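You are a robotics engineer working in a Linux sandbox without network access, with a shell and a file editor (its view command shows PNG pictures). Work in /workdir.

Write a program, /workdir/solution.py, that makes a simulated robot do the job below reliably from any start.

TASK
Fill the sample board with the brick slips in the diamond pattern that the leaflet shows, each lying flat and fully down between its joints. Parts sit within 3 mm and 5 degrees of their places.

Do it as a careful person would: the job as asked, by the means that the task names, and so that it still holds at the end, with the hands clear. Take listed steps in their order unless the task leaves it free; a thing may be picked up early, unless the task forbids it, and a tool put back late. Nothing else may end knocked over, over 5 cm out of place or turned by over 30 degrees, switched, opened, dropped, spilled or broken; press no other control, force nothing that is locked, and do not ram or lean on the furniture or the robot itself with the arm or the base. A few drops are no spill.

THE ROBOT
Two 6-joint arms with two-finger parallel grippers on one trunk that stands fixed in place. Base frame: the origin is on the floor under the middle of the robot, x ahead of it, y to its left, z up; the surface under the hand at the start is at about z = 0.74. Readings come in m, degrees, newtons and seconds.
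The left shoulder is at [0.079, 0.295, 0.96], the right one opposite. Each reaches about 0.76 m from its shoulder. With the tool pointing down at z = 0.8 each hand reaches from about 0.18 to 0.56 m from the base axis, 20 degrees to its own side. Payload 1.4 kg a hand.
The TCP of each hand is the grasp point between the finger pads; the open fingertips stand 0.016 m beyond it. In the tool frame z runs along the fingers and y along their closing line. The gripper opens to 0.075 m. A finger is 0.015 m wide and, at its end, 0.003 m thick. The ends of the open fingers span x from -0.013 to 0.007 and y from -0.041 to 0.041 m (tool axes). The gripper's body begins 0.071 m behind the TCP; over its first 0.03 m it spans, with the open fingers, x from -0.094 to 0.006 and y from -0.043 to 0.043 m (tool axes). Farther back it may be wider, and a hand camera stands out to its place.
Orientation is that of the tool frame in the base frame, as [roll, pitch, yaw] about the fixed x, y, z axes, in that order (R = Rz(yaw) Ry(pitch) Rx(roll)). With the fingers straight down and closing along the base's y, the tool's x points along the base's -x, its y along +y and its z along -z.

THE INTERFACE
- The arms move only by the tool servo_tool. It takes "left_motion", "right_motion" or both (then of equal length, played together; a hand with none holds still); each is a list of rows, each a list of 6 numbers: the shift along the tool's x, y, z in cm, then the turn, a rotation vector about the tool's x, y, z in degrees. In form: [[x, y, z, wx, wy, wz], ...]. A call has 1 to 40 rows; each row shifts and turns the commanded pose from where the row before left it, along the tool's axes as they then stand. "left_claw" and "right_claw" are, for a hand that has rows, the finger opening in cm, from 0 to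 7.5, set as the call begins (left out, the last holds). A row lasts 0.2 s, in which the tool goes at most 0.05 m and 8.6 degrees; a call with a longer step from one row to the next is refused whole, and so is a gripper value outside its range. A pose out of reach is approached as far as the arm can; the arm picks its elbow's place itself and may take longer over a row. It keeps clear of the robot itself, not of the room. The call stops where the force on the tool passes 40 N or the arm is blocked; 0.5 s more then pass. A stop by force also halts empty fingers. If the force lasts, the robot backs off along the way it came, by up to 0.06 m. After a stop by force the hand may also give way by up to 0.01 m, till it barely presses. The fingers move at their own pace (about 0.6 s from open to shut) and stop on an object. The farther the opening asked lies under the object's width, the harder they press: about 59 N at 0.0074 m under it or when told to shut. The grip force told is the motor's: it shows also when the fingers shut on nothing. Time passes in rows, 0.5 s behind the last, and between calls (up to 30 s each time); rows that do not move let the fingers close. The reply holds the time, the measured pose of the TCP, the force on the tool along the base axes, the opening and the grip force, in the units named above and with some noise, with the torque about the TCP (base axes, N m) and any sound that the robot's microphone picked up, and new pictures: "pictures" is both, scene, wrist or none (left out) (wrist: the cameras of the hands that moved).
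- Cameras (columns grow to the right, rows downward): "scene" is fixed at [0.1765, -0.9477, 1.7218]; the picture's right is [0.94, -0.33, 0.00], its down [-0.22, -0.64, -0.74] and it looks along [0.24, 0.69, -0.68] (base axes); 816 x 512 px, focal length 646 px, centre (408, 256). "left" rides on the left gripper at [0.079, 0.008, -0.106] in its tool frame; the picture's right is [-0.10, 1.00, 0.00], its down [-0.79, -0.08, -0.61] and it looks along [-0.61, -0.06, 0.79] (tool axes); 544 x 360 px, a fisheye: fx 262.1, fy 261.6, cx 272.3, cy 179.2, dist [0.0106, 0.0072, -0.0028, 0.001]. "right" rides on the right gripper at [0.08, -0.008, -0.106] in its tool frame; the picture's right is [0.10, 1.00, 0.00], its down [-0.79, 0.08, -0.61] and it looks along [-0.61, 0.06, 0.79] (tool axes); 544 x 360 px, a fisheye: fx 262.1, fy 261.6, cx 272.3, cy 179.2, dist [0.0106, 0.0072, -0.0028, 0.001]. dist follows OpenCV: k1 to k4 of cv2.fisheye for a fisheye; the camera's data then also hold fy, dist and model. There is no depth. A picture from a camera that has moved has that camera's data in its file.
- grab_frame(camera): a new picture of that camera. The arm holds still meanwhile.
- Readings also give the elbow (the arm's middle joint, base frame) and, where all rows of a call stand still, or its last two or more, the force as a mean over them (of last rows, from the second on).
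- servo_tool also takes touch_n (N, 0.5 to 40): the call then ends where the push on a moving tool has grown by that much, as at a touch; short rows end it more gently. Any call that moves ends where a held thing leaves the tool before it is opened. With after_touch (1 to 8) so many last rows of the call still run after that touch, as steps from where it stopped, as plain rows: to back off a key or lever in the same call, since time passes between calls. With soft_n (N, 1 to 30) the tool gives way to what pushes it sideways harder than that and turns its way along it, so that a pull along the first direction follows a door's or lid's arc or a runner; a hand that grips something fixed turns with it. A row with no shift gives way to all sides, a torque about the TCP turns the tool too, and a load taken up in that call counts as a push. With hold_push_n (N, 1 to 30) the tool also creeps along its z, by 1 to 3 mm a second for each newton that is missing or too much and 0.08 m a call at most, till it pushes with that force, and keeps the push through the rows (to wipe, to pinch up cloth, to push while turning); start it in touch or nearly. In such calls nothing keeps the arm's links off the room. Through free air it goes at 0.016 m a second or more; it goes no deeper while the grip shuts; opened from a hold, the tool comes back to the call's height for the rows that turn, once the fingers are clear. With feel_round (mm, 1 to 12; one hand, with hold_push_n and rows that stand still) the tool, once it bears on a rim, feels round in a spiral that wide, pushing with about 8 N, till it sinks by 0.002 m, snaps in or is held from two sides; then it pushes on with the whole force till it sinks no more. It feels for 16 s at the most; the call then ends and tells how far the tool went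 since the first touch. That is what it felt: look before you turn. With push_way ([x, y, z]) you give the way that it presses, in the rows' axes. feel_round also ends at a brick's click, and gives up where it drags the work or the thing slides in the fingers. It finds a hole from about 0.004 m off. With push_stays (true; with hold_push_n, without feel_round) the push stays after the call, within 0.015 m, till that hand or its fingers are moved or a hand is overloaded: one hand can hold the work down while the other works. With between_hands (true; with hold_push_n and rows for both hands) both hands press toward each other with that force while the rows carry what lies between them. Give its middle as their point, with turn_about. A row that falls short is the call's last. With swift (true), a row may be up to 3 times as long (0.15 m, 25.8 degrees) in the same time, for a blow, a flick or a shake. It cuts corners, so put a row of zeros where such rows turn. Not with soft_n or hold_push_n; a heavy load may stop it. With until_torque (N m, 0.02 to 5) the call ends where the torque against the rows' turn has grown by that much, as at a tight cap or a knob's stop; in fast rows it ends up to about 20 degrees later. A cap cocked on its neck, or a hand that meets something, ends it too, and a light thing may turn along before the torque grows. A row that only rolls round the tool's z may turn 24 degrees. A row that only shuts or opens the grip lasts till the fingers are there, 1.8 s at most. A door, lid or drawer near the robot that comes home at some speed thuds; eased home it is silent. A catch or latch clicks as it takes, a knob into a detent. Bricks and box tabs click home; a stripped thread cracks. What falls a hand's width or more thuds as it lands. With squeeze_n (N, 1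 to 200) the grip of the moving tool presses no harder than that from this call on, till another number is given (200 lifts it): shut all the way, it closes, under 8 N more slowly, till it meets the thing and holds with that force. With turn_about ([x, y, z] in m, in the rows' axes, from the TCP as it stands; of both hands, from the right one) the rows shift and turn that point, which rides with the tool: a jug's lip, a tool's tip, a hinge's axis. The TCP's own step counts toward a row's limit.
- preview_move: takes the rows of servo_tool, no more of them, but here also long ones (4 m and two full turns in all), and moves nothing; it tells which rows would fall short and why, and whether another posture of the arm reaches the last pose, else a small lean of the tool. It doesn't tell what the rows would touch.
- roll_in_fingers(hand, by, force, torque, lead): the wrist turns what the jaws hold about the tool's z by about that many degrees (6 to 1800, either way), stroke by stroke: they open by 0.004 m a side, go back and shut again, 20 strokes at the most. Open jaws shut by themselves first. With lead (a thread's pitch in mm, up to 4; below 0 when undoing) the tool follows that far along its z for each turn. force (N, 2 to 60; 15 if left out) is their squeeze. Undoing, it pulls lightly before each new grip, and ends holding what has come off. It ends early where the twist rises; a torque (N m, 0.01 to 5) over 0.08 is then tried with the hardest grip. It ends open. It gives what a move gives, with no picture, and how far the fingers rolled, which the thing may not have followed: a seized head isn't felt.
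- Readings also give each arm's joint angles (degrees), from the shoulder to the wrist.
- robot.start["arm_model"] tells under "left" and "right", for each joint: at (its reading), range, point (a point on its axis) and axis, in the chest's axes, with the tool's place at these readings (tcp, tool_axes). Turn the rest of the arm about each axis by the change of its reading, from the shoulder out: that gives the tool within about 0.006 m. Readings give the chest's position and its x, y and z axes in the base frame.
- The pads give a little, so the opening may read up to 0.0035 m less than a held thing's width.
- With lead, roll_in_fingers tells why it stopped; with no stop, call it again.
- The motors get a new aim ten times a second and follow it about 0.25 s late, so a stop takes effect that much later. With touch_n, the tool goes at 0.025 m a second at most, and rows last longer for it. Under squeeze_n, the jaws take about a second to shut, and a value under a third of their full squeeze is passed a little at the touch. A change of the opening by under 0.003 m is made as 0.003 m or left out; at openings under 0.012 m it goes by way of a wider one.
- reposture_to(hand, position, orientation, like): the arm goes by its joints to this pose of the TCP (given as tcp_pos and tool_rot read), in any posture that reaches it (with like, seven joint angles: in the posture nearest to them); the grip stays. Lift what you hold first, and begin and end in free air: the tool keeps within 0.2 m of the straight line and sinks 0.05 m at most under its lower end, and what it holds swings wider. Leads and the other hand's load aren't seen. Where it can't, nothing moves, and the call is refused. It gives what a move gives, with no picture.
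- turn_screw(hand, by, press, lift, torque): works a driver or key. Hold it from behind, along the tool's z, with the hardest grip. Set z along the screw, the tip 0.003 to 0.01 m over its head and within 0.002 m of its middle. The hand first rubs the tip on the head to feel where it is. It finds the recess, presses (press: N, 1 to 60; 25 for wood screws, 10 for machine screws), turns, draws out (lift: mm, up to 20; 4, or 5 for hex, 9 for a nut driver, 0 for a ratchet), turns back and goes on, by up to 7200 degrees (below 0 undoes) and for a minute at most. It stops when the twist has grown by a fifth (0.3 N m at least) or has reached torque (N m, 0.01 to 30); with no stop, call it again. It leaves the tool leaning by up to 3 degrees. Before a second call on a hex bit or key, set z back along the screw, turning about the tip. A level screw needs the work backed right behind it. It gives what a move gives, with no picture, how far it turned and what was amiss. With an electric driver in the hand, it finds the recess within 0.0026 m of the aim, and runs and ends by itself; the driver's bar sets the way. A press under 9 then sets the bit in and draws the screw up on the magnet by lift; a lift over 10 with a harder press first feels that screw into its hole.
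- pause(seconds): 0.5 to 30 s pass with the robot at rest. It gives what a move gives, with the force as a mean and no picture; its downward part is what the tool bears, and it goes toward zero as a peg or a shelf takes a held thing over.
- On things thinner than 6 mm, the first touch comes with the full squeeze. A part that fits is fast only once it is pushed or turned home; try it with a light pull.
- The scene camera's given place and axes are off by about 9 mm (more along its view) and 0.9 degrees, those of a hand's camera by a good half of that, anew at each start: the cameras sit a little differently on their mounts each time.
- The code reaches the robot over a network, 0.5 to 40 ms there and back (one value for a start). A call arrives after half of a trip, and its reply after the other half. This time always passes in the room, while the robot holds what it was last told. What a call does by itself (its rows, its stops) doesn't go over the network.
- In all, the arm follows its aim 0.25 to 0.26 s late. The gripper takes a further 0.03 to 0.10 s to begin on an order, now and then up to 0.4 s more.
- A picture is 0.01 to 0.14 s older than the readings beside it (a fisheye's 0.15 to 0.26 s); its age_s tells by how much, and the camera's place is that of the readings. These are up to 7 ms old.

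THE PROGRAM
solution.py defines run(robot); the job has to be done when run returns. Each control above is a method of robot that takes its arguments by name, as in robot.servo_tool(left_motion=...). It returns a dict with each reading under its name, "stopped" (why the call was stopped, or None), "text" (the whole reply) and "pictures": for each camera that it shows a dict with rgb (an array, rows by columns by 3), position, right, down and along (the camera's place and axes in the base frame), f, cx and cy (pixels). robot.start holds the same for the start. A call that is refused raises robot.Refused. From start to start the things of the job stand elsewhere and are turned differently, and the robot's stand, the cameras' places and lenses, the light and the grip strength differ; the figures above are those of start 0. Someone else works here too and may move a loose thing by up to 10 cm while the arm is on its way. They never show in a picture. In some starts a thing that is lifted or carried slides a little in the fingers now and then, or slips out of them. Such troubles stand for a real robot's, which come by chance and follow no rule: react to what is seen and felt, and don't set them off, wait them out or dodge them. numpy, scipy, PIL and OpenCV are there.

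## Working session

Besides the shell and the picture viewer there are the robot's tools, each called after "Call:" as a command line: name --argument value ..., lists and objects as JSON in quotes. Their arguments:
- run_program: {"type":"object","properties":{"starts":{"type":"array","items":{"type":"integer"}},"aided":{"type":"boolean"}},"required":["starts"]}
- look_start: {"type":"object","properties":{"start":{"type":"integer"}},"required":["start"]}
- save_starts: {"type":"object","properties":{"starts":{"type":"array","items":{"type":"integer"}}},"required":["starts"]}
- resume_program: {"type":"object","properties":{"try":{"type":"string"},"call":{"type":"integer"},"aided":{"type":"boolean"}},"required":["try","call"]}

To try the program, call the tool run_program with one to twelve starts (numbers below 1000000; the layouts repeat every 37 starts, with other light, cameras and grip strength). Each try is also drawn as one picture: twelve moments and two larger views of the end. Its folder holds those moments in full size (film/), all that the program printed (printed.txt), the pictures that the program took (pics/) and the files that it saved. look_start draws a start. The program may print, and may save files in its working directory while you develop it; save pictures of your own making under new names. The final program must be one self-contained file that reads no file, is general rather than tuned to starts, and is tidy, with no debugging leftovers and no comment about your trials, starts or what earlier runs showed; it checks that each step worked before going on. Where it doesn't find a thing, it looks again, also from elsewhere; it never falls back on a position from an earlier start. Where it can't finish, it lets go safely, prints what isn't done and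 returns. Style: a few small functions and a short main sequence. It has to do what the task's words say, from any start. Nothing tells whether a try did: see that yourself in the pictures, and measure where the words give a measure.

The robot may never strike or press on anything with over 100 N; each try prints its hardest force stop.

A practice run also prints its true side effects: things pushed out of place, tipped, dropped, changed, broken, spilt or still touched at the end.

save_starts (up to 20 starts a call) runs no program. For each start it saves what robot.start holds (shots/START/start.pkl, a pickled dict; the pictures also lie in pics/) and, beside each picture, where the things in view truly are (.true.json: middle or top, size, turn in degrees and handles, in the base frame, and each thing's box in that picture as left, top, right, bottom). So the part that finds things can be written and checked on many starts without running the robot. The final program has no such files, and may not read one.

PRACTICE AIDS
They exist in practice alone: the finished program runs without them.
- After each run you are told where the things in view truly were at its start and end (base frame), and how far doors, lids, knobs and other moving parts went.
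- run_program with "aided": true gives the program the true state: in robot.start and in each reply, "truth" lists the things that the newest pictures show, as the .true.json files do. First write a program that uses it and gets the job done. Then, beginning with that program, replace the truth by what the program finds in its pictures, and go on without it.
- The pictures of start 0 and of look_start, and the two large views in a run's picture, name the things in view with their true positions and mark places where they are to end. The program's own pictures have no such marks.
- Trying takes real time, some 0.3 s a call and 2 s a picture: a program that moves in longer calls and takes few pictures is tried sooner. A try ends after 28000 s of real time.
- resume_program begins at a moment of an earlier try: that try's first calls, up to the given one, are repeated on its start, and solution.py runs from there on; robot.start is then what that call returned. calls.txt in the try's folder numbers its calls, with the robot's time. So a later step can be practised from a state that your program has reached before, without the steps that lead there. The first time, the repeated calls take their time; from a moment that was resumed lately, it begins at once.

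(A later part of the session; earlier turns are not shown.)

View /workdir/v/a.png

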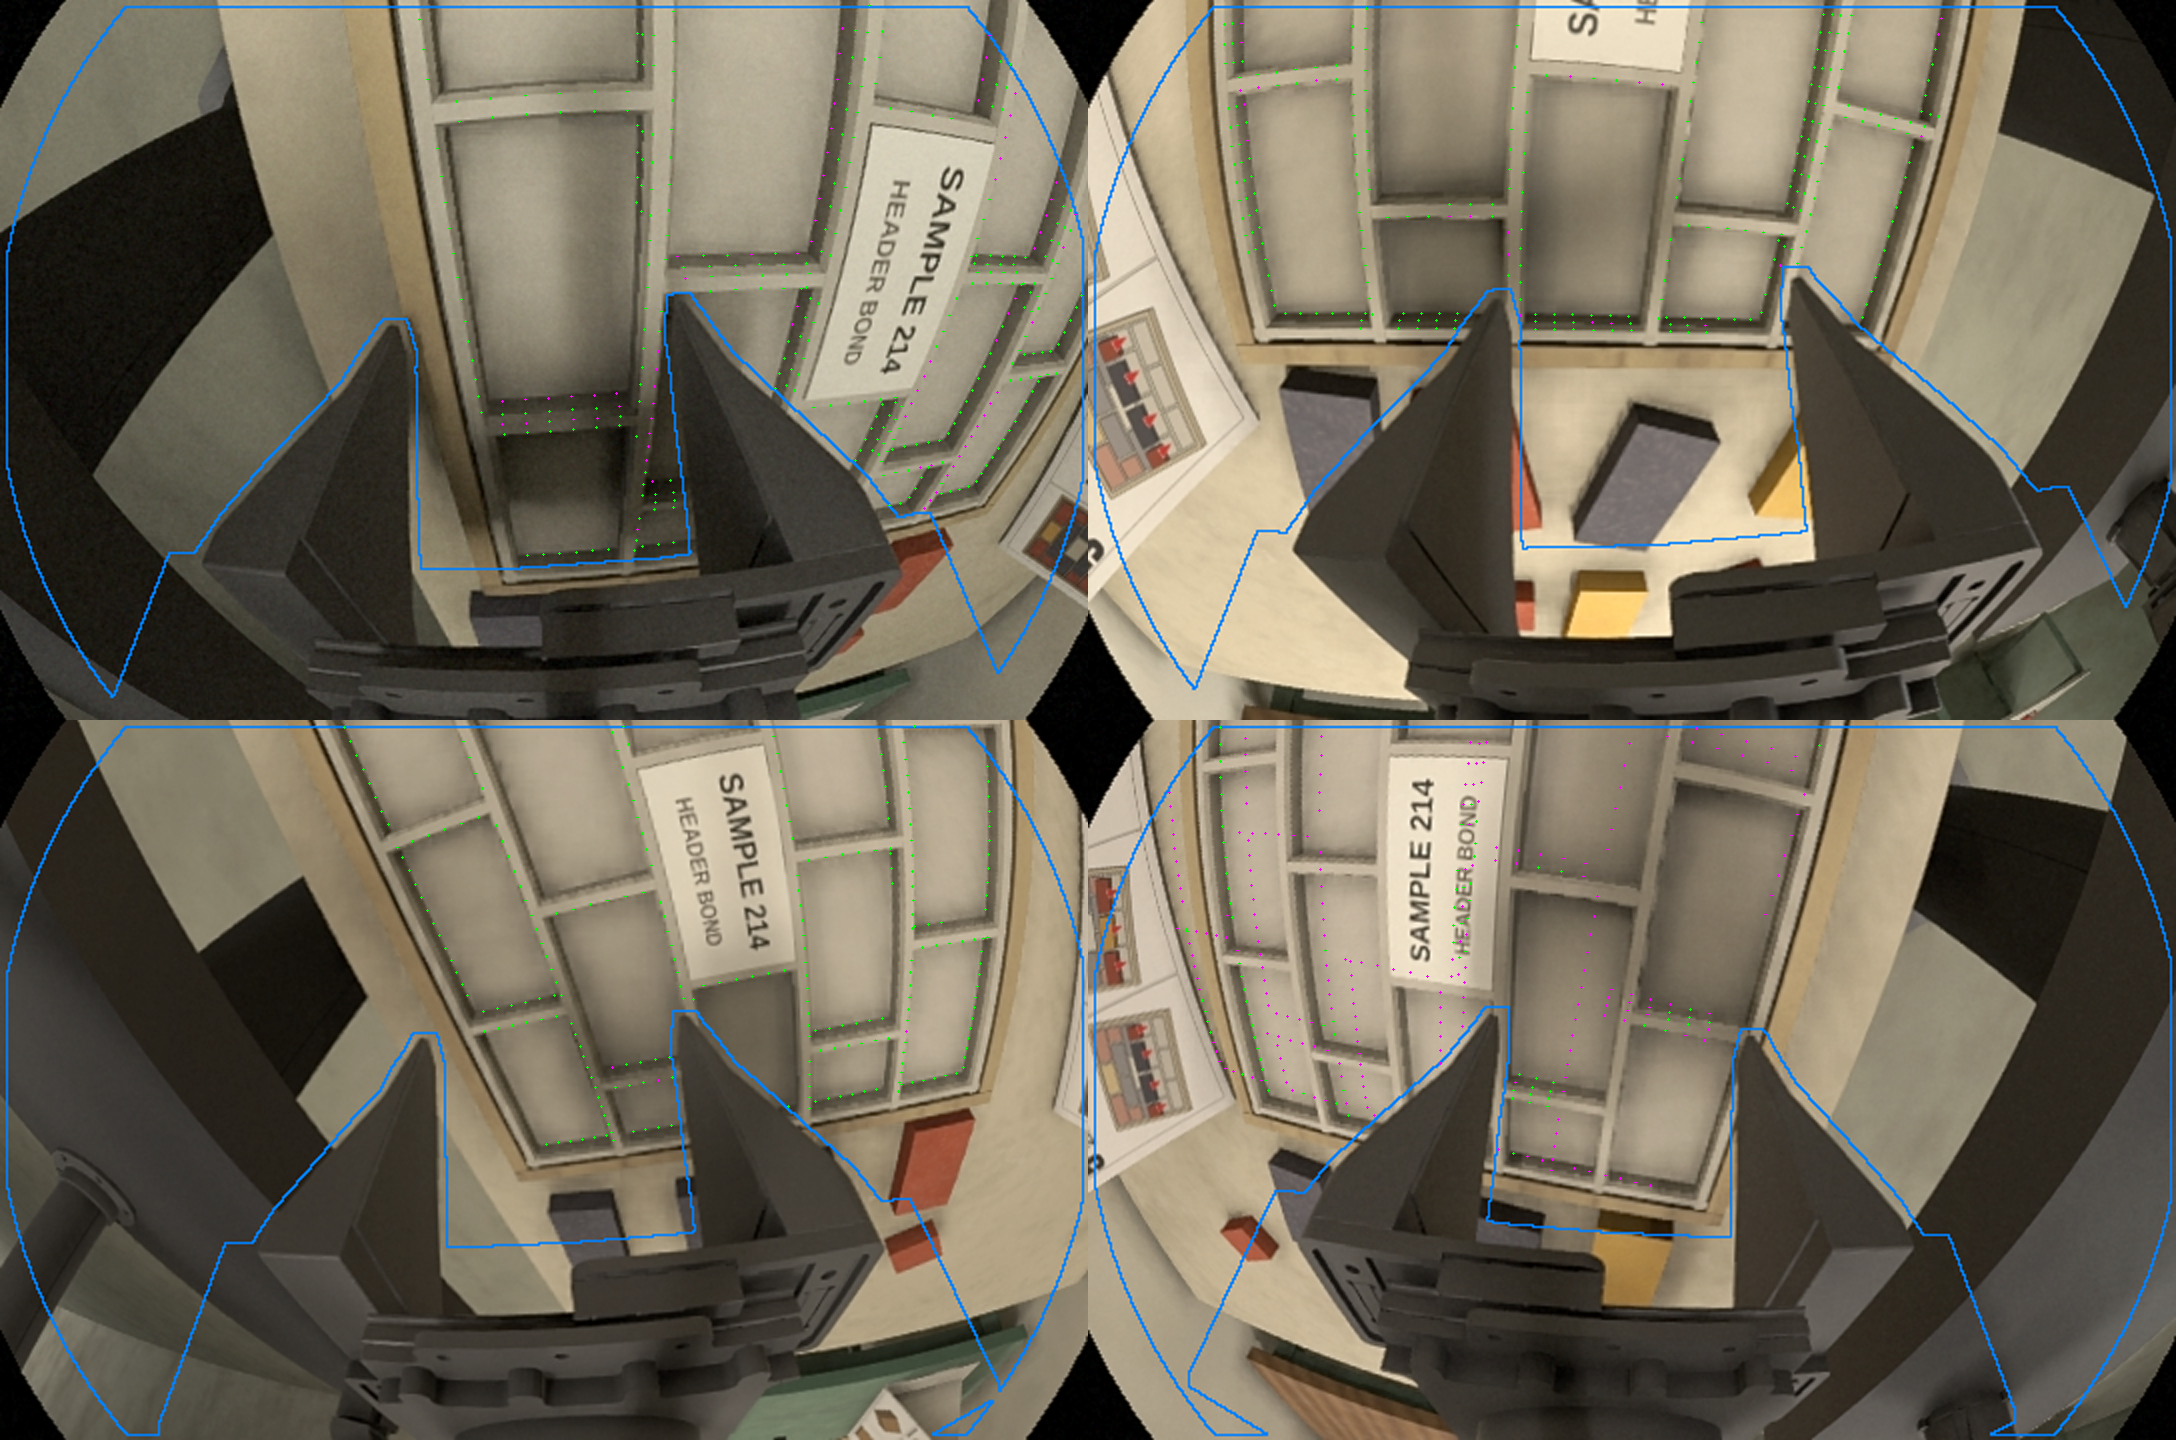

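```bash
cd /workdir && ls && cat build.sh && cat src/a_geom.py src/b_view.py src/c_models.py
```

```text
an1.py
an2.py
an3.py
an4.py
an5.py
an6.py
an7.py
an8.py
bf.py
boards.pkl
build.sh
cal.pkl
dbg.py
finger.pkl
fit0.pkl
kin.py
lay.py
lib.py
pics
runs
shots
solution.py
src
start0
tk.py
v
#!/bin/bash
cd /workdir; cat src/[a-y]_*.py > lib.py
import itertools
from collections import namedtuple

import cv2
import numpy as np

DEG = np.pi / 180
EX, EY, EZ = np.eye(3)


# ---------------------------------------------------------------- poses

def frame(shift=(0, 0, 0), turn=(0, 0, 0)):
    """The 4 x 4 pose with this place and this rotation vector."""
    pose = np.eye(4)
    pose[:3, :3] = cv2.Rodrigues(np.array(turn, float))[0]
    pose[:3, 3] = shift
    return pose


def from_axes(axes, place):
    """The pose whose x, y and z axes lie nearest to the three given."""
    u, _, v = np.linalg.svd(np.array(axes, float).T)
    pose = frame(place)
    pose[:3, :3] = u @ v
    return pose


def invert(pose):
    back = np.eye(4)
    back[:3, :3] = pose[:3, :3].T
    back[:3, 3] = -pose[:3, 3] @ pose[:3, :3]
    return back


def apply(pose, points):
    return np.asarray(points) @ pose[:3, :3].T + pose[:3, 3]


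def twist(pose):
    """Shift and rotation vector of a pose, as six numbers."""
    r = pose[:3, :3]
    axis = np.array([r[2, 1] - r[1, 2], r[0, 2] - r[2, 0], r[1, 0] - r[0, 1]]) / 2
    sine = np.linalg.norm(axis)
    return np.r_[pose[:3, 3], axis * np.arctan2(sine, (np.trace(r) - 1) / 2) / max(sine, 1e-12)]


def shifted(pose, shift):
    return frame(shift) @ pose


def heading(pose):
    return np.arctan2(pose[1, 0], pose[0, 0])


def unit(vectors):
    return vectors / (np.linalg.norm(vectors, axis=-1, keepdims=True) + 1e-12)


def corners(half):
    return np.array(list(itertools.product((-1, 1), repeat=3))) * half


# ---------------------------------------------------------------- pictures and edge fitting

# Points on edges, the way along each, the way to its brighter side, and whether that side is known.
Edges = namedtuple("Edges", "points along bright signed")
# A fitted pose, its covariance, and which of the edge points were found in the picture.
Fit = namedtuple("Fit", "pose cov found edges")


def edges_of(rows):
    if not rows:
        return Edges(np.zeros((0, 3)), np.zeros((0, 3)), np.zeros((0, 3)), np.zeros(0, bool))
    return Edges(*(np.concatenate(part) for part in zip(*rows)))


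def edge(points, along, bright, signed=True):
    points = np.asarray(points, float)
    return Edges(points, np.broadcast_to(along, points.shape), np.broadcast_to(bright, points.shape),
                 np.full(len(points), signed))


def some(edges, keep):
    return Edges(*(part[keep] for part in edges))


def sample(image, pixels):
    """The image at fractional pixels, of shape (m, n, 2)."""
    pixels = pixels.astype(np.float32)
    return cv2.remap(image, pixels[..., 0], pixels[..., 1], cv2.INTER_LINEAR)


class View:
    """A picture of a hand's fisheye camera."""

    def __init__(self, picture):
        self.lens = picture
        self.image = cv2.GaussianBlur(picture["rgb"].astype(np.float32), (0, 0), 0.7)
        self.read_pose = from_axes([picture[k] for k in ("right", "down", "along")], picture["position"])
        rows, columns = self.image.shape[:2]
        v, u = np.mgrid[:rows, :columns]
        self.usable = ((np.hypot(u - picture["cx"], v - picture["cy"]) < 0.505 * columns)
                       & (u > 2) & (v > 2) & (u < columns - 3) & (v < rows - 3))

    def project(self, points):
        """Pixels of points given in the camera's frame."""
        lens = self.lens
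        radius = np.hypot(points[..., 0], points[..., 1]) + 1e-12
        angle = np.arctan2(radius, points[..., 2])
        scale = angle * np.polyval(np.r_[lens["dist"][::-1], 1], angle ** 2) / radius
        return np.stack([lens["f"] * points[..., 0] * scale + lens["cx"],
                         lens["fy"] * points[..., 1] * scale + lens["cy"]], -1)

    def lookup(self, image, points):
        """The image's values where these points of the camera's frame are seen."""
        pixels = np.rint(self.project(points)).astype(int)
        return image[np.clip(pixels[..., 1], 0, len(image) - 1), np.clip(pixels[..., 0], 0, image.shape[1] - 1)]

    def sees(self, points):
        return self.lookup(self.usable, points)

    def cover(self, solids, margin=3):
        """Rule out the pixels that show these convex solids, each given by its corners."""
        mask = np.zeros(self.usable.shape, np.uint8)
        for solid in solids:
            cv2.fillConvexPoly(mask, cv2.convexHull(np.rint(self.project(solid)).astype(np.int32)), 1)
        self.usable = self.usable & (cv2.dilate(mask, np.ones((2 * margin + 1,) * 2, np.uint8)) == 0)

    def contrasts(self, pose, edges, reach):
        """Contrast across each edge in half pixels up to `reach`, and the pixels per change of pose."""
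        pixels = self.project(apply(pose, edges.points))
        slopes = np.stack([self.project(apply(pose, edges.points + 1e-5 * e)) - pixels for e in np.eye(3)], 1) / 1e-5
        along = unit(np.einsum("nk,nkc->nc", edges.along, slopes))
        across = along[:, ::-1] * (-1, 1)
        gain = np.einsum("nkc,nc->nk", slopes, across)
        side = np.where((gain * edges.bright).sum(1) < 0, -1, 1)[:, None]
        across, gain = across * side, gain * side
        steps = np.arange(-2 * reach - 1, 2 * reach + 2) / 2
        line = pixels[:, None] + across[:, None] * steps[:, None]
        profile = sum(sample(self.image, line + along[:, None] * s) for s in (-1.5, 0, 1.5)) / 3
        change = profile[:, 2:] - profile[:, :-2]
        contrast = np.where(edges.signed[:, None], change.mean(2), np.linalg.norm(change, axis=2) / 3 ** 0.5)
        level = profile.mean((1, 2))[:, None] + 30
        return contrast / level, np.hstack([gain, np.cross(edges.points, gain)])


def search_pose(view, pose, edges, spread):
    """The change of pose, drawn from ever narrower clouds, that lays most edges on contrast."""
    rng = np.random.default_rng(0)
    reach = int(np.clip(3 * np.percentile(np.linalg.norm(view.contrasts(pose, edges, 1)[1] * spread, axis=1), 80), 4, 40))
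    contrast, gain = view.contrasts(pose, edges, reach)
    strength = np.tanh(contrast / 0.1).astype(np.float32)
    index = np.arange(len(gain))
    best = np.zeros((1, 6))
    for width in (1, 0.6, 0.35, 0.2, 0.1, 0.05):
        blurred = cv2.GaussianBlur(strength, (0, 0), sigmaX=max(0.5, 0.25 * width * reach), sigmaY=0.01)
        cloud = np.vstack([best, best[rng.integers(len(best), size=1200)] + rng.normal(size=(1200, 6)) * spread * width])
        at = np.clip(np.rint(2 * (cloud @ gain.T + reach)).astype(int), 0, 4 * reach)
        score = blurred[index, at].mean(1) - 0.002 * ((cloud / spread) ** 2).sum(1)
        best = cloud[np.argsort(-score)[:12]]
    return best[0]


def edge_offsets(view, pose, edges, reach):
    """How many pixels from its expected place each edge is seen, and whether it is seen at all."""
    contrast, gain = view.contrasts(pose, edges, reach)
    peak = np.argmax(contrast[:, 1:-1], 1) + 1
    before, top, after = (contrast[np.arange(len(peak)), peak + k] for k in (-1, 0, 1))
    offset = (peak + 0.5 * (before - after) / np.minimum(before - 2 * top + after, -1e-9)) / 2 - reach
    return offset, (top > 0.02) & (top >= before) & (top >= after), gain


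def align(view, pose, visible_edges, spread, search=True):
    """Fit a model's pose in the camera's frame; `spread` is the doubt of `pose` along the model's axes."""
    guess, spread = pose, np.asarray(spread, float)
    edges = visible_edges(pose)
    if search and len(edges.points) >= 12:
        change = search_pose(view, pose, edges, spread)
        pose = pose @ frame(change[:3], change[3:])
        edges = visible_edges(pose)
    if len(edges.points) < 12:
        return Fit(guess, np.diag(spread ** 2), np.zeros(len(edges.points), bool), edges)
    for reach in (3, 3, 2, 2, 2):
        offset, found, gain = edge_offsets(view, pose, edges, reach)
        drift, change = twist(invert(guess) @ pose), np.zeros(6)
        for _ in range(5):
            weight = found / (1 + ((offset - gain @ change) / (0.25 * reach)) ** 2)
            information = gain.T @ (gain * weight[:, None]) + np.diag(spread ** -2)
            change = np.linalg.solve(information, gain.T @ (offset * weight) - drift / spread ** 2)
        pose = pose @ frame(change[:3], change[3:])
    return Fit(pose, np.linalg.inv(information), found & (np.abs(offset - gain @ change) < 1), edges)


def support(fit):
    return fit.found.mean() if len(fit.found) else 0.0


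def behind_boxes(eye, points, boxes):
    """Which points are hidden from `eye` by boxes, each given as (pose, half size)."""
    hidden = np.zeros(len(points), bool)
    for pose, half in boxes:
        start = apply(invert(pose), eye)
        ray = apply(invert(pose), points) - start + 1e-12
        low, high = (-half - start) / ray, (half - start) / ray
        enter, leave = np.minimum(low, high).max(1), np.maximum(low, high).min(1)
        hidden |= (enter < leave) & (enter < 1) & (leave > 0)
    return hidden


# ---------------------------------------------------------------- the hand's shape (tool frame)

TIP = 0.016
FINGER_Z = np.array([16, 14, 8, 0, -10, -20, -35, -50, -64]) * 1e-3
FINGER_THICK = np.array([2.5, 2.75, 3.7, 5.0, 6.5, 10.1, 16.1, 22.0, 25.0]) * 1e-3
FINGER_FRONT = np.array([6.8, 6.9, 7.0, 7.2, 7.3, 7.5, 7.8, 8.1, 8.4]) * 1e-3
FINGER_BACK = np.array([-4.5, -4.9, -11.9, -19.6, -27.9, -36.0, -48.0, -60.0, -71.0]) * 1e-3
PAD_RELIEF = -0.0004 + 0.04 * (TIP - FINGER_Z)


def finger_sections(opening, side):
    """The four corners of a finger at each height, from its tip to its root."""
    inner, outer = side * (opening / 2 + PAD_RELIEF), side * (opening / 2 + FINGER_THICK)
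    return np.stack([np.c_[x, y, FINGER_Z] for x, y in (
        (FINGER_FRONT, outer), (FINGER_BACK, inner), (FINGER_FRONT, inner), (FINGER_BACK, outer))], 1)


def hand_solids(opening):
    solids = [corners((0.052, 0.0125, 0.02)) + (-0.043, y, -0.081) for y in np.linspace(-0.055, 0.055, 6)]
    for side in (-1, 1):
        sections = finger_sections(opening, side)
        solids += [np.vstack(pair) for pair in zip(sections, sections[1:])]
    return solids


def finger_outline(opening):
    """The edges at which the fingers stand dark against the table, seen from the hand's camera."""
    rows = []
    for side in (-1, 1):
        sections = finger_sections(opening, side)
        for corner, last, bright in ((0, -0.048, side * EY), (1, -0.024, -side * EY)):
            heights = np.arange(0.012, last, -0.002)
            line = np.stack([np.interp(-heights, -FINGER_Z, c) for c in sections[:, corner].T], 1)
            rows.append(edge(line, unit(np.gradient(line, axis=0)), bright))
    return edges_of(rows)


# ---------------------------------------------------------------- the board and the slips
# The board's frame lies at the middle of the label, level with the joints' tops, x away from the robot.
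# A slip's frame lies at its middle, x along its course, z through its face.

COURSE, STRETCH = 0.060, 0.110
JOINT_TOP, JOINT_FOOT = 0.0025, 0.0045      # half widths of a joint, above and below its chamfer
CHAMFER, POCKET_DEPTH = 0.003, 0.010
FULL, HALF = np.array([0.050, 0.025, 0.010]), np.array([0.0225, 0.025, 0.010])
SIZE = {"red": FULL, "yellow": FULL, "grey": FULL, "half": HALF}
LEAFLET = (("red", "yellow", "red"),
           ("half", "grey", "grey", "half"),
           ("grey", None, "grey"),
           ("half", "grey", "grey", "half"),
           ("red", "yellow", "red"))


class Pocket:
    """A place between the joints, and the kind of slip that belongs in it."""

    def __init__(self, kind, course, x, y):
        self.kind, self.course = kind, course
        self.middle = np.array([x, y, 0.0])
        self.cell = SIZE[kind][1::-1] + 0.005
        self.seat = frame((x, y, SIZE[kind][2] - POCKET_DEPTH), (0, 0, 90 * DEG))
        self.filled = False


def leaflet_pockets():
    pockets = []
    for course, kinds in enumerate(LEAFLET):
        y = 1.5 * STRETCH
        for kind in kinds:
            length = STRETCH / 2 if kind == "half" else STRETCH
            if kind:
                pockets.append(Pocket(kind, course, (2 - course) * COURSE, y - length / 2))
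            y -= length
    return pockets


def pocket_edges(view, pose, pocket):
    """The edges of an empty pocket's walls that the camera can tell apart."""
    eye, rows = invert(pose)[:3, 3], []
    for axis, sign in itertools.product((0, 1), (-1, 1)):
        out, along = sign * np.eye(3)[axis], np.eye(3)[1 - axis]
        span = pocket.cell[1 - axis] - 0.009
        centre = pocket.middle + out * pocket.cell[axis] + np.linspace(-span, span, int(span / 0.0035))[:, None] * along
        lines = [centre - out * JOINT_TOP, centre - out * JOINT_FOOT - EZ * CHAMFER,
                 centre - out * JOINT_FOOT - EZ * POCKET_DEPTH]
        distance = np.linalg.norm(centre - eye, axis=1)
        sight = unit(centre - eye)
        lean = np.arctan2(sight @ out, -sight[:, 2])
        pixels = view.lens["f"] / distance
        chamfer = pixels * ((JOINT_FOOT - JOINT_TOP) * np.cos(lean) + CHAMFER * np.sin(lean))
        wall = pixels * (POCKET_DEPTH - CHAMFER) * np.sin(lean)
        rows += [edge(lines[0][(wall < 0.7) | (chamfer > 3.5)], along, out),
                 edge(lines[1][(wall > 3) & (chamfer > 3.5)], along, out),
                 edge(lines[2][wall > 3], along, -out)]
    edges = edges_of(rows)
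    mouth = edges.points + (eye - edges.points) * (-edges.points[:, 2:] / (eye[2] - edges.points[:, 2:]))
    return some(edges, (np.abs(mouth - pocket.middle)[:, :2] < pocket.cell - JOINT_TOP + 1e-4).all(1))


def box_edges(view, pose, half, step=0.004):
    """The edges of a box that face the camera and that it can tell apart."""
    eye, rows = invert(pose)[:3, 3], []
    for axis in range(3):
        i, j = (axis + 1) % 3, (axis + 2) % 3
        span = half[axis] - 0.003
        for si, sj in itertools.product((-1, 1), repeat=2):
            points = np.zeros((int(2 * span / step) + 1, 3))
            points[:, axis], points[:, i], points[:, j] = np.linspace(-span, span, len(points)), si * half[i], sj * half[j]
            sight = np.array([si * eye[i] - half[i], sj * eye[j] - half[j]])
            widths = 2 * half[[j, i]] * sight / np.hypot(*sight) * view.lens["f"] / np.linalg.norm(eye)
            if widths.max() > 0 and not 0 < widths.min() < 2.5 and widths.max() > 2.5:
                rows.append(edge(points, np.eye(3)[axis], si * np.eye(3)[i] + sj * np.eye(3)[j], False))
    return edges_of(rows)


def in_sight(view, pose, edges, boxes=()):
    """The edges that neither the hand nor boxes hide; the boxes are given in the model's frame."""
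    keep = view.sees(apply(pose, edges.points))
    return some(edges, keep & ~behind_boxes(invert(pose)[:3, 3], edges.points, boxes))
```

```bash
cd /workdir && cat solution.py && cat kin.py && cat tk.py && cat dbg.py && cat lay.py && cat bf.py | head -120
```

```text
import numpy as np
from scipy.spatial.transform import Rotation as Rot
J=[0,1,3,4,5,6]
def rot(v): return Rot.from_rotvec(v).as_matrix()
def pose(r,h):
    T=np.eye(4);T[:3,:3]=Rot.from_euler('xyz',r[h+'_tool_rot'],degrees=True).as_matrix();T[:3,3]=r[h+'_tcp_pos'];return T
class Kin:
    def __init__(s,start,h):
        m=start['arm_model'][h];c=np.array(start['chest position'])
        s.q0=np.radians(np.array(m['at'])[J]);s.lim=np.radians(np.array(m['range'])[J])
        s.p=np.array(m['point'])[J]+c;a=np.array(m['axis'])[J];s.a=a/np.linalg.norm(a,axis=1)[:,None]
        s.T0=np.eye(4);u,_,v=np.linalg.svd(np.array(m['tool_axes']).T);s.T0[:3,:3]=u@v;s.T0[:3,3]=np.array(m['tcp'])+c
    def fk(s,q,jac=False):
        T=np.eye(4);A=[];P=[]
        for i in range(6):
            A.append(T[:3,:3]@s.a[i]);P.append(T[:3,:3]@s.p[i]+T[:3,3])
            M=np.eye(4);M[:3,:3]=rot(s.a[i]*(q[i]-s.q0[i]));M[:3,3]=s.p[i]-M[:3,:3]@s.p[i];T=T@M
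        T=T@s.T0
        if not jac: return T
        A=np.array(A);P=np.array(P)
        return T,np.vstack([np.cross(A,T[:3,3]-P).T,A.T]),A,P
    def ik(s,T,q):
        q=q.copy()
        for _ in range(50):
            F,Jm,_,_=s.fk(q,True);e=np.r_[T[:3,3]-F[:3,3],Rot.from_matrix(T[:3,:3]@F[:3,:3].T).as_rotvec()]
            d=np.linalg.solve(Jm.T@Jm+1e-6*np.eye(6),Jm.T@e);q+=d*min(1,.3/max(np.abs(d).max(),1e-9))
            if np.abs(e).max()<1e-6:break
        return q
BOARDS= {(0.325, 0.2225, 0.9932): [0.456, 0.053], (0.3109, 0.1258, 0.96): [0.384, -0.047], (0.3101, 0.2448, 0.9598): [0.374, 0.048], (0.299, 0.1485, 1.0173): [0.376, 0.049], (0.3549, 0.171, 0.9603): [0.422, 0.001], (0.2675, 0.0595, 0.9604): [0.37, -0.054], (0.3118, 0.1163, 0.9831): [0.367, -0.004], (0.3356, 0.2099, 0.96): [0.33, 0.038], (0.3228, 0.0896, 0.9602): [0.379, -0.109], (0.3438, 0.1973, 0.9603): [0.465, 0.008], (0.3158, 0.2361, 1.0185): [0.484, 0.056], (0.2847, 0.4312, 0.9576): [0.437, -0.099], (0.2946, 0.2596, 0.9597): [0.429, 0.095], (0.2698, 0.0493, 0.9608): [0.426, -0.099], (0.3272, 0.3, 0.9602): [0.381, 0.097], (0.2562, 0.4697, 0.9595): [0.445, -0.016], (0.3103, 0.1194, 0.9607): [0.418, 0.005], (0.2788, 0.185, 1.0063): [0.44, 0.067], (0.3098, 0.1226, 0.9996): [0.382, -0.058], (0.2777, 0.186, 1.0103): [0.317, 0.055]}
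import pickle
LOG=[]
def mk(p,yaw,lean=0,tilt=0):
    T=np.eye(4);T[:3,:3]=(Rot.from_euler('z',yaw,degrees=True)*Rot.from_euler('x',180+tilt,degrees=True)*Rot.from_euler('y',lean,degrees=True)).as_matrix();T[:3,3]=p;return T
def row(A,B):
    D=np.linalg.inv(A)@B;return [float(x) for x in np.r_[D[:3,3]*100,Rot.from_matrix(D[:3,:3]).as_rotvec(degrees=True)]]
def run(robot):
    s=robot.start;LOG.append(('start',{},s));rng=np.random.default_rng(1)
    b=min(BOARDS.items(),key=lambda kv:np.linalg.norm(np.array(kv[0])-s['left_tcp_pos']))[1]
    K={h:Kin(s,h) for h in('left','right')};qc={h:K[h].q0.copy() for h in K}
    def call(n,**k):
        r=getattr(robot,n)(**k);LOG.append((n,k,r));return r
    def solve(h,p,yaw,lean=0,tilt=0):
        sg=1 if h=='left' else -1;a=np.degrees(np.arctan2(sg*(K[h].p[0][1]-p[1]),p[0]-.06))
        q=np.radians([a,40,80,60,90,a+sg*((yaw-180+180)%360-180)]);T=mk(p,yaw,lean,tilt);q=K[h].ik(T,q)
        ok=np.abs(K[h].fk(q)-T).max()<1e-4 and (q>K[h].lim[:,0]+.05).all() and (q<K[h].lim[:,1]-.03).all() and q[2]>.5
        return q if ok else None
    def go(h,q,pic='wrist',**k):
        n=1
        while True:
            Ts=[K[h].fk(qc[h]+(q-qc[h])*i/n) for i in range(n+1)];R=[row(a,c) for a,c in zip(Ts,Ts[1:])];A=np.array(R)
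            if np.linalg.norm(A[:,:3],axis=1).max()<4 and np.linalg.norm(A[:,3:],axis=1).max()<8.3:break
            n+=1
        r=call('servo_tool',**{h+'_motion':R+[[0]*6]*2},pictures=pic,**k);qc[h]=q
        if r['stopped']:print(h,'stopped',r['stopped'])
        return r
    for h,sg in(('left',1),('right',-1)): go(h,solve(h,[.3,sg*.42,.92],sg*90),'none')
    for h,sg in(('left',1),('right',-1)):
        go(h,solve(h,[.3,sg*.3,.88],sg*90),'none')
        if b[0]<.33:
          for y in(.15,.3,.45):
            for tilt in(0,15,30):
              out=[]
              for x in(.26,.23,.21,.19,.17,.15):
                T=mk([x,sg*y,.766],sg*90,0,sg*tilt)
                r=call('preview_move',**{h+'_motion':[row(K[h].fk(qc[h]),T)]});out.append(r['text'][:0]+('ok' if 'short' not in r['text'] else r['text'][40:130]))
              print(h,y,tilt,T[:3,2].round(2),out)
        go(h,solve(h,[b[0]-.03,b[1]+sg*.1,.87],sg*90))
        for w in(5,2.5,0,7.5):go(h,qc[h],**{h+'_claw':w})
        for flip in(1,-1):
            n=0
            while n<(11 if flip==1 else 7):
                p=[b[0]+rng.uniform(-.13,.1),b[1]+sg*rng.uniform(-.08,.16),rng.uniform(.84,.9)]
                q=solve(h,p,flip*sg*90+rng.uniform(-25,25),rng.uniform(-18,18),rng.uniform(-10,10))
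                if q is None:continue
                go(h,q);n+=1
        go(h,solve(h,[.3,sg*.42,.92],sg*90),'none')
    pickle.dump(LOG,open('log.pkl','wb'))
import numpy as np
from scipy.spatial.transform import Rotation as Rot
J=[0,1,3,4,5,6]
def rot(v): return Rot.from_rotvec(v).as_matrix()
def pose(r,h):
    T=np.eye(4);T[:3,:3]=Rot.from_euler('xyz',r[h+'_tool_rot'],degrees=True).as_matrix();T[:3,3]=r[h+'_tcp_pos'];return T
class Kin:
    def __init__(s,start,h):
        m=start['arm_model'][h];c=np.array(start['chest position'])
        s.q0=np.radians(np.array(m['at'])[J]);s.lim=np.radians(np.array(m['range'])[J])
        s.p=np.array(m['point'])[J]+c;a=np.array(m['axis'])[J];s.a=a/np.linalg.norm(a,axis=1)[:,None]
        s.T0=np.eye(4);u,_,v=np.linalg.svd(np.array(m['tool_axes']).T);s.T0[:3,:3]=u@v;s.T0[:3,3]=np.array(m['tcp'])+c
    def fk(s,q,jac=False):
        T=np.eye(4);A=[];P=[]
        for i in range(6):
            A.append(T[:3,:3]@s.a[i]);P.append(T[:3,:3]@s.p[i]+T[:3,3])
            M=np.eye(4);M[:3,:3]=rot(s.a[i]*(q[i]-s.q0[i]));M[:3,3]=s.p[i]-M[:3,:3]@s.p[i];T=T@M
        T=T@s.T0
        if not jac: return T
        A=np.array(A);P=np.array(P)
        return T,np.vstack([np.cross(A,T[:3,3]-P).T,A.T]),A,P
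    def ik(s,T,q):
        q=q.copy()
        for _ in range(50):
            F,Jm,_,_=s.fk(q,True);e=np.r_[T[:3,3]-F[:3,3],Rot.from_matrix(T[:3,:3]@F[:3,:3].T).as_rotvec()]
            d=np.linalg.solve(Jm.T@Jm+1e-6*np.eye(6),Jm.T@e);q+=d*min(1,.3/max(np.abs(d).max(),1e-9))
            if np.abs(e).max()<1e-6:break
        return q
import json,pickle,numpy as np,cv2
from scipy.spatial.transform import Rotation as Rot
def load(i): return pickle.load(open(f'/workdir/shots/{i}/start.pkl','rb'))
def camT(p):
    T=np.eye(4);R=np.stack([p['right'],p['down'],p['along']],1);u,_,v=np.linalg.svd(R);T[:3,:3]=u@v;T[:3,3]=p['position'];return T
def projc(p,X):
    X=np.asarray(X,float)
    if p.get('model')=='fisheye':
        r=np.hypot(X[...,0],X[...,1])+1e-12;th=np.arctan2(r,X[...,2]);k=p['dist'];t2=th*th
        d=th*(1+t2*(k[0]+t2*(k[1]+t2*(k[2]+t2*k[3]))))/r
        return np.stack([p['f']*X[...,0]*d+p['cx'],p['fy']*X[...,1]*d+p['cy']],-1)
    return np.stack([p['f']*X[...,0]/X[...,2]+p['cx'],p['f']*X[...,1]/X[...,2]+p['cy']],-1)
def proj(p,X,T=None):
    T=camT(p) if T is None else T
    return projc(p,(np.asarray(X)-T[:3,3])@T[:3,:3])
def top(p,z,x0,x1,y0,y1,res,T=None):
    xs=np.arange(x1,x0,-res);ys=np.arange(y1,y0,-res)
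    X=np.stack(np.broadcast_arrays(xs[:,None],ys[None,:],z),-1)
    uv=proj(p,X,T).astype(np.float32)
    return cv2.remap(p['rgb'],uv[...,0],uv[...,1],cv2.INTER_CUBIC)
import pickle,cv2,numpy as np
from lib import *
np.set_printoptions(precision=2,suppress=True,linewidth=170)
def load(i): return pickle.load(open(f'/workdir/shots/{i}/start.pkl','rb'))
def canvas(view,s=2,gamma=.8):
    im=(255*(view.lens['rgb'][...,::-1]/255.)**gamma).astype(np.uint8)
    im[cv2.morphologyEx(view.usable.astype(np.uint8),cv2.MORPH_GRADIENT,np.ones((2,2)))>0]=(255,128,0)
    return cv2.resize(im,None,fx=s,fy=s,interpolation=cv2.INTER_CUBIC)
def dots(im,view,fit,s=2,col=(0,255,0)):
    for u,ok in zip((view.project(apply(fit.pose,fit.edges.points))+.5)*s-.5,fit.found):
        cv2.circle(im,(int(round(u[0])),int(round(u[1]))),1,col if ok else(255,0,255),-1)
    return im
def sheet(o,n=2,path='v/a.png'):
    o=list(o)
    while len(o)%n:o.append(o[0]*0)
    cv2.imwrite(path,np.vstack([np.hstack(o[r:r+n]) for r in range(0,len(o),n)]))
def m6(T):
    t=twist(T);return np.r_[t[:3]*1e3,t[3:]/DEG]
import json,pickle,numpy as np
import cv2
def things(i):
    T={}
    for c in ['scene','left','right']:
        d=json.load(open(f'/workdir/shots/{i}/pics/000_{c}.true.json'))
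        for t in d['things']: T[tuple(t['centre'])]=t
    return list(T.values())
if __name__=='__main__':
  ims=[]
  for i in range(20):
    T=things(i)
    s=pickle.load(open(f'shots/{i}/start.pkl','rb'))
    d=[min(np.hypot(t['centre'][0]-.06,t['centre'][1]-y) for y in(.3,-.3)) for t in T]
    print(i,len(T),np.round(sorted(d),2), s['chest position'], {t['centre'][2] for t in T}, s['arm_model']['left']['point'][0],{tuple(t['size']) for t in T})
    im=np.full((400,600,3),230,np.uint8)
    P=lambda x,y:(int(300-y*500),int(400-x*500))
    for t in T:
        c=np.array(t['centre'][:2]);a=np.radians(t['yaw']);u=np.array([np.cos(a),np.sin(a)]);v=np.array([-u[1],u[0]])
        pts=[P(*(c+u*t['size'][0]/2*p+v*t['size'][1]/2*q)) for p,q in[(1,1),(1,-1),(-1,-1),(-1,1)]]
        cv2.fillPoly(im,[np.array(pts)],{'r':(0,0,200),'y':(0,200,230),'g':(70,70,70)}[t['name'][0]])
    for y in(.3,-.3):
        cv2.circle(im,P(.06,y),int(.535*500),(255,0,0),1);cv2.circle(im,P(.06,y),3,(255,0,0),1)
    cv2.putText(im,str(i),(10,20),0,.7,(0,0,0))
    ims.append(cv2.resize(im,None,fx=.75,fy=.75,interpolation=cv2.INTER_AREA))
  cv2.imwrite('v/a.png',np.vstack([np.hstack(ims[r*4:r*4+4]) for r in range(5)]))
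from tk import *;from kin import *
from scipy.ndimage import map_coordinates, gaussian_filter
np.set_printoptions(precision=2,suppress=True,linewidth=170)
def pockets(w=.006):
    out=[]
    for r in range(5):
        x=.12-.06*r;cuts=[-.165,-.055,.055,.165] if r%2==0 else [-.165,-.11,0,.11,.165]
        for a,b in zip(cuts,cuts[1:]):
            if r==2 and a==-.055: continue
            out.append((x,(a+b)/2,.03-w/2,(b-a)/2-w/2))
    return out
def edges(w=.006,z=0,step=.005):
    P=[];N=[]
    for x,y,hx,hy in pockets(w):
        for s in(-1,1):
            for t in np.arange(-hy+.005,hy-.004,step): P.append([x+s*hx,y+t,z]);N.append([s,0,0])
            for t in np.arange(-hx+.005,hx-.004,step): P.append([x+t,y+s*hy,z]);N.append([0,s,0])
    return np.array(P),np.array(N,float)
def inv(T):
    o=np.eye(4);o[:3,:3]=T[:3,:3].T;o[:3,3]=-T[:3,:3].T@T[:3,3];return o
def ap(T,P): return P@T[:3,:3].T+T[:3,3]
def delta(v):
    T=np.eye(4);T[:3,:3]=rot(v[3:]);T[:3,3]=v[:3];return T
def handmask(p):
    g=cv2.GaussianBlur(p['rgb'].max(2),(0,0),1);return cv2.dilate((g<70).astype(np.uint8),np.ones((3,3)))>0
def measure(p,T,P,N,w):
    g=gaussian_filter(p['rgb'].astype(float).mean(2),.7)
    D=np.cross(N,[0,0,1]);uv=projc(p,ap(T,P));t=projc(p,ap(T,P+D*1e-4))-uv;t/=np.linalg.norm(t,axis=1)[:,None]
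    n=np.stack([-t[:,1],t[:,0]],1);sc=((projc(p,ap(T,P+N*1e-4))-uv)*n).sum(1)/1e-4;n*=np.sign(sc)[:,None]
    s=np.arange(-w-1,w+1.01,.5);pr=0
    for a in(-1.5,0,1.5):
        q=uv[:,None]+n[:,None]*s[None,:,None]+t[:,None]*a;pr=pr+map_coordinates(g,[q[...,1],q[...,0]],order=1)/3
    d=(pr[:,2:]-pr[:,:-2]);k=np.argmax(d[:,1:-1],1)+1;i=np.arange(len(k));a,b,c=d[i,k-1],d[i,k],d[i,k+1]
    off=s[k+1]+.5*np.clip(.5*(a-c)/np.minimum(a-2*b+c,-1e-6),-1,1)
    H,W=g.shape;ok=(uv[:,0]>8)&(uv[:,0]<W-8)&(uv[:,1]>8)&(uv[:,1]<H-8)&(b>3)&(b>=a)&(b>=c)
    ui=np.clip(uv.round().astype(int),0,[W-1,H-1]);ok&=~p['mask'][ui[:,1],ui[:,0]]
    return uv,n,off,ok,np.abs(sc),b
def fit(p,T,P,N,ws=(8,8,5,5,3,3,2,2),sel=None):
    for w in ws:
        uv,n,off,ok,sc,b=measure(p,T,P,N,w)
        if sel is not None: ok&=sel(T)
        Jm=np.stack([((projc(p,ap(T@delta(e*1e-5),P))-uv)*n).sum(1)/1e-5 for e in np.eye(6)],1)[ok];r=off[ok];x=np.zeros(6)
        for _ in range(8):
            wt=1/(1+((r-Jm@x)/(w/5))**2);x=np.linalg.solve(Jm.T@(Jm*wt[:,None]),Jm.T@(r*wt))
        T=T@delta(x)
    return T,measure(p,T,P,N,2)
def draw(p,T,P,s=2,ok=None):
    im=cv2.resize(p['rgb'][...,::-1],None,fx=s,fy=s,interpolation=cv2.INTER_CUBIC)
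    for j,u in enumerate((projc(p,ap(T,P))+.5)*s-.5):
        if abs(u).max()<5000: cv2.circle(im,(int(round(u[0])),int(round(u[1]))),1,(0,255,0) if ok is None or ok[j] else(0,0,255),-1)
    return im
def template(res=.002,w=.006):
    xs=np.arange(.17,-.1701,-res);ys=np.arange(.19,-.1901,-res);X,Y=np.meshgrid(xs,ys,indexing='ij')
    t=((abs(X)<.153)&(abs(Y)<.168)).astype(np.float32)
    for x,y,hx,hy in pockets(w):
        m=(abs(X-x)<hx)&(abs(Y-y)<hy);t[m]=0
    return t
def coarse(p,T,z=.762):
    res=.002;im=top(p,z,.1,.8,-.45,.45,res,T).astype(np.float32).mean(2)
    l=np.log(im+10);f=np.clip(cv2.GaussianBlur(l,(0,0),.8)-cv2.GaussianBlur(l,(0,0),3),-.12,.12)*(cv2.erode(im,np.ones((5,5)))>45)
    t0=template();t0=cv2.GaussianBlur(t0,(0,0),1.2)-cv2.GaussianBlur(t0,(0,0),3.5);t0=np.pad(t0,15);best=(-1e9,)
    for sc in(.92,.96,1,1.04,1.08):
      for a in range(-15,16,1):
        c=(np.array(t0.shape[::-1])-1)/2;t=cv2.warpAffine(t0,cv2.getRotationMatrix2D(tuple(c),a,sc),t0.shape[::-1])
        r=cv2.matchTemplate(f.astype(np.float32),t,cv2.TM_CCORR);_,m,_,loc=cv2.minMaxLoc(r)
        if m>best[0]:best=(m,a,sc,.8-(loc[1]+c[1])*res,.45-(loc[0]+c[0])*res)
    m,a,sc,x,y=best;B=delta(np.array([x,y,z,0,0,np.radians(a)]));B[:3,3]=T[:3,3]+(B[:3,3]-T[:3,3])/sc
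    return B,m
if __name__=='__main__':
    L=pickle.load(open('runs/003_start0/log.pkl','rb'));P,N=edges();o=[];R={}
    for i,(n,k,r) in enumerate(L):
      for c,p in r['pictures'].items():
        if c=='scene' or i in(3,15,16,17,18,19,39,47):continue
        p['mask']=handmask(p);C=camT(p);B,m=coarse(p,C)
        T,(uv,nn,off,ok,sc,b)=fit(p,inv(C)@B,P,N);B2=C@T
        cam=inv(T)[:3,3];facing=((P-cam)*N).sum(1)>0;g=ok&(abs(off)<1.5)
        print(i,c,round(m),B2[:3,3]*1e3,Rot.from_matrix(B2[:3,:3]).as_rotvec(degrees=True),ok.sum(),g.sum(),'rms %.2f'%off[g].std(),'facing mm %.2f'%np.median((off/sc)[g&facing]*1e3),'away %.2f'%np.median((off/sc)[g&~facing]*1e3),np.median(b[g&facing]).round(),np.median(b[g&~facing]).round())
        R[i,c]=T
        if i in(5,12,42,9):o.append(draw(p,T,P,2,g))
    pickle.dump(R,open('fit0.pkl','wb'))
    cv2.imwrite('v/a.png',np.vstack([np.hstack(o[:2]),np.hstack(o[2:])]))
```

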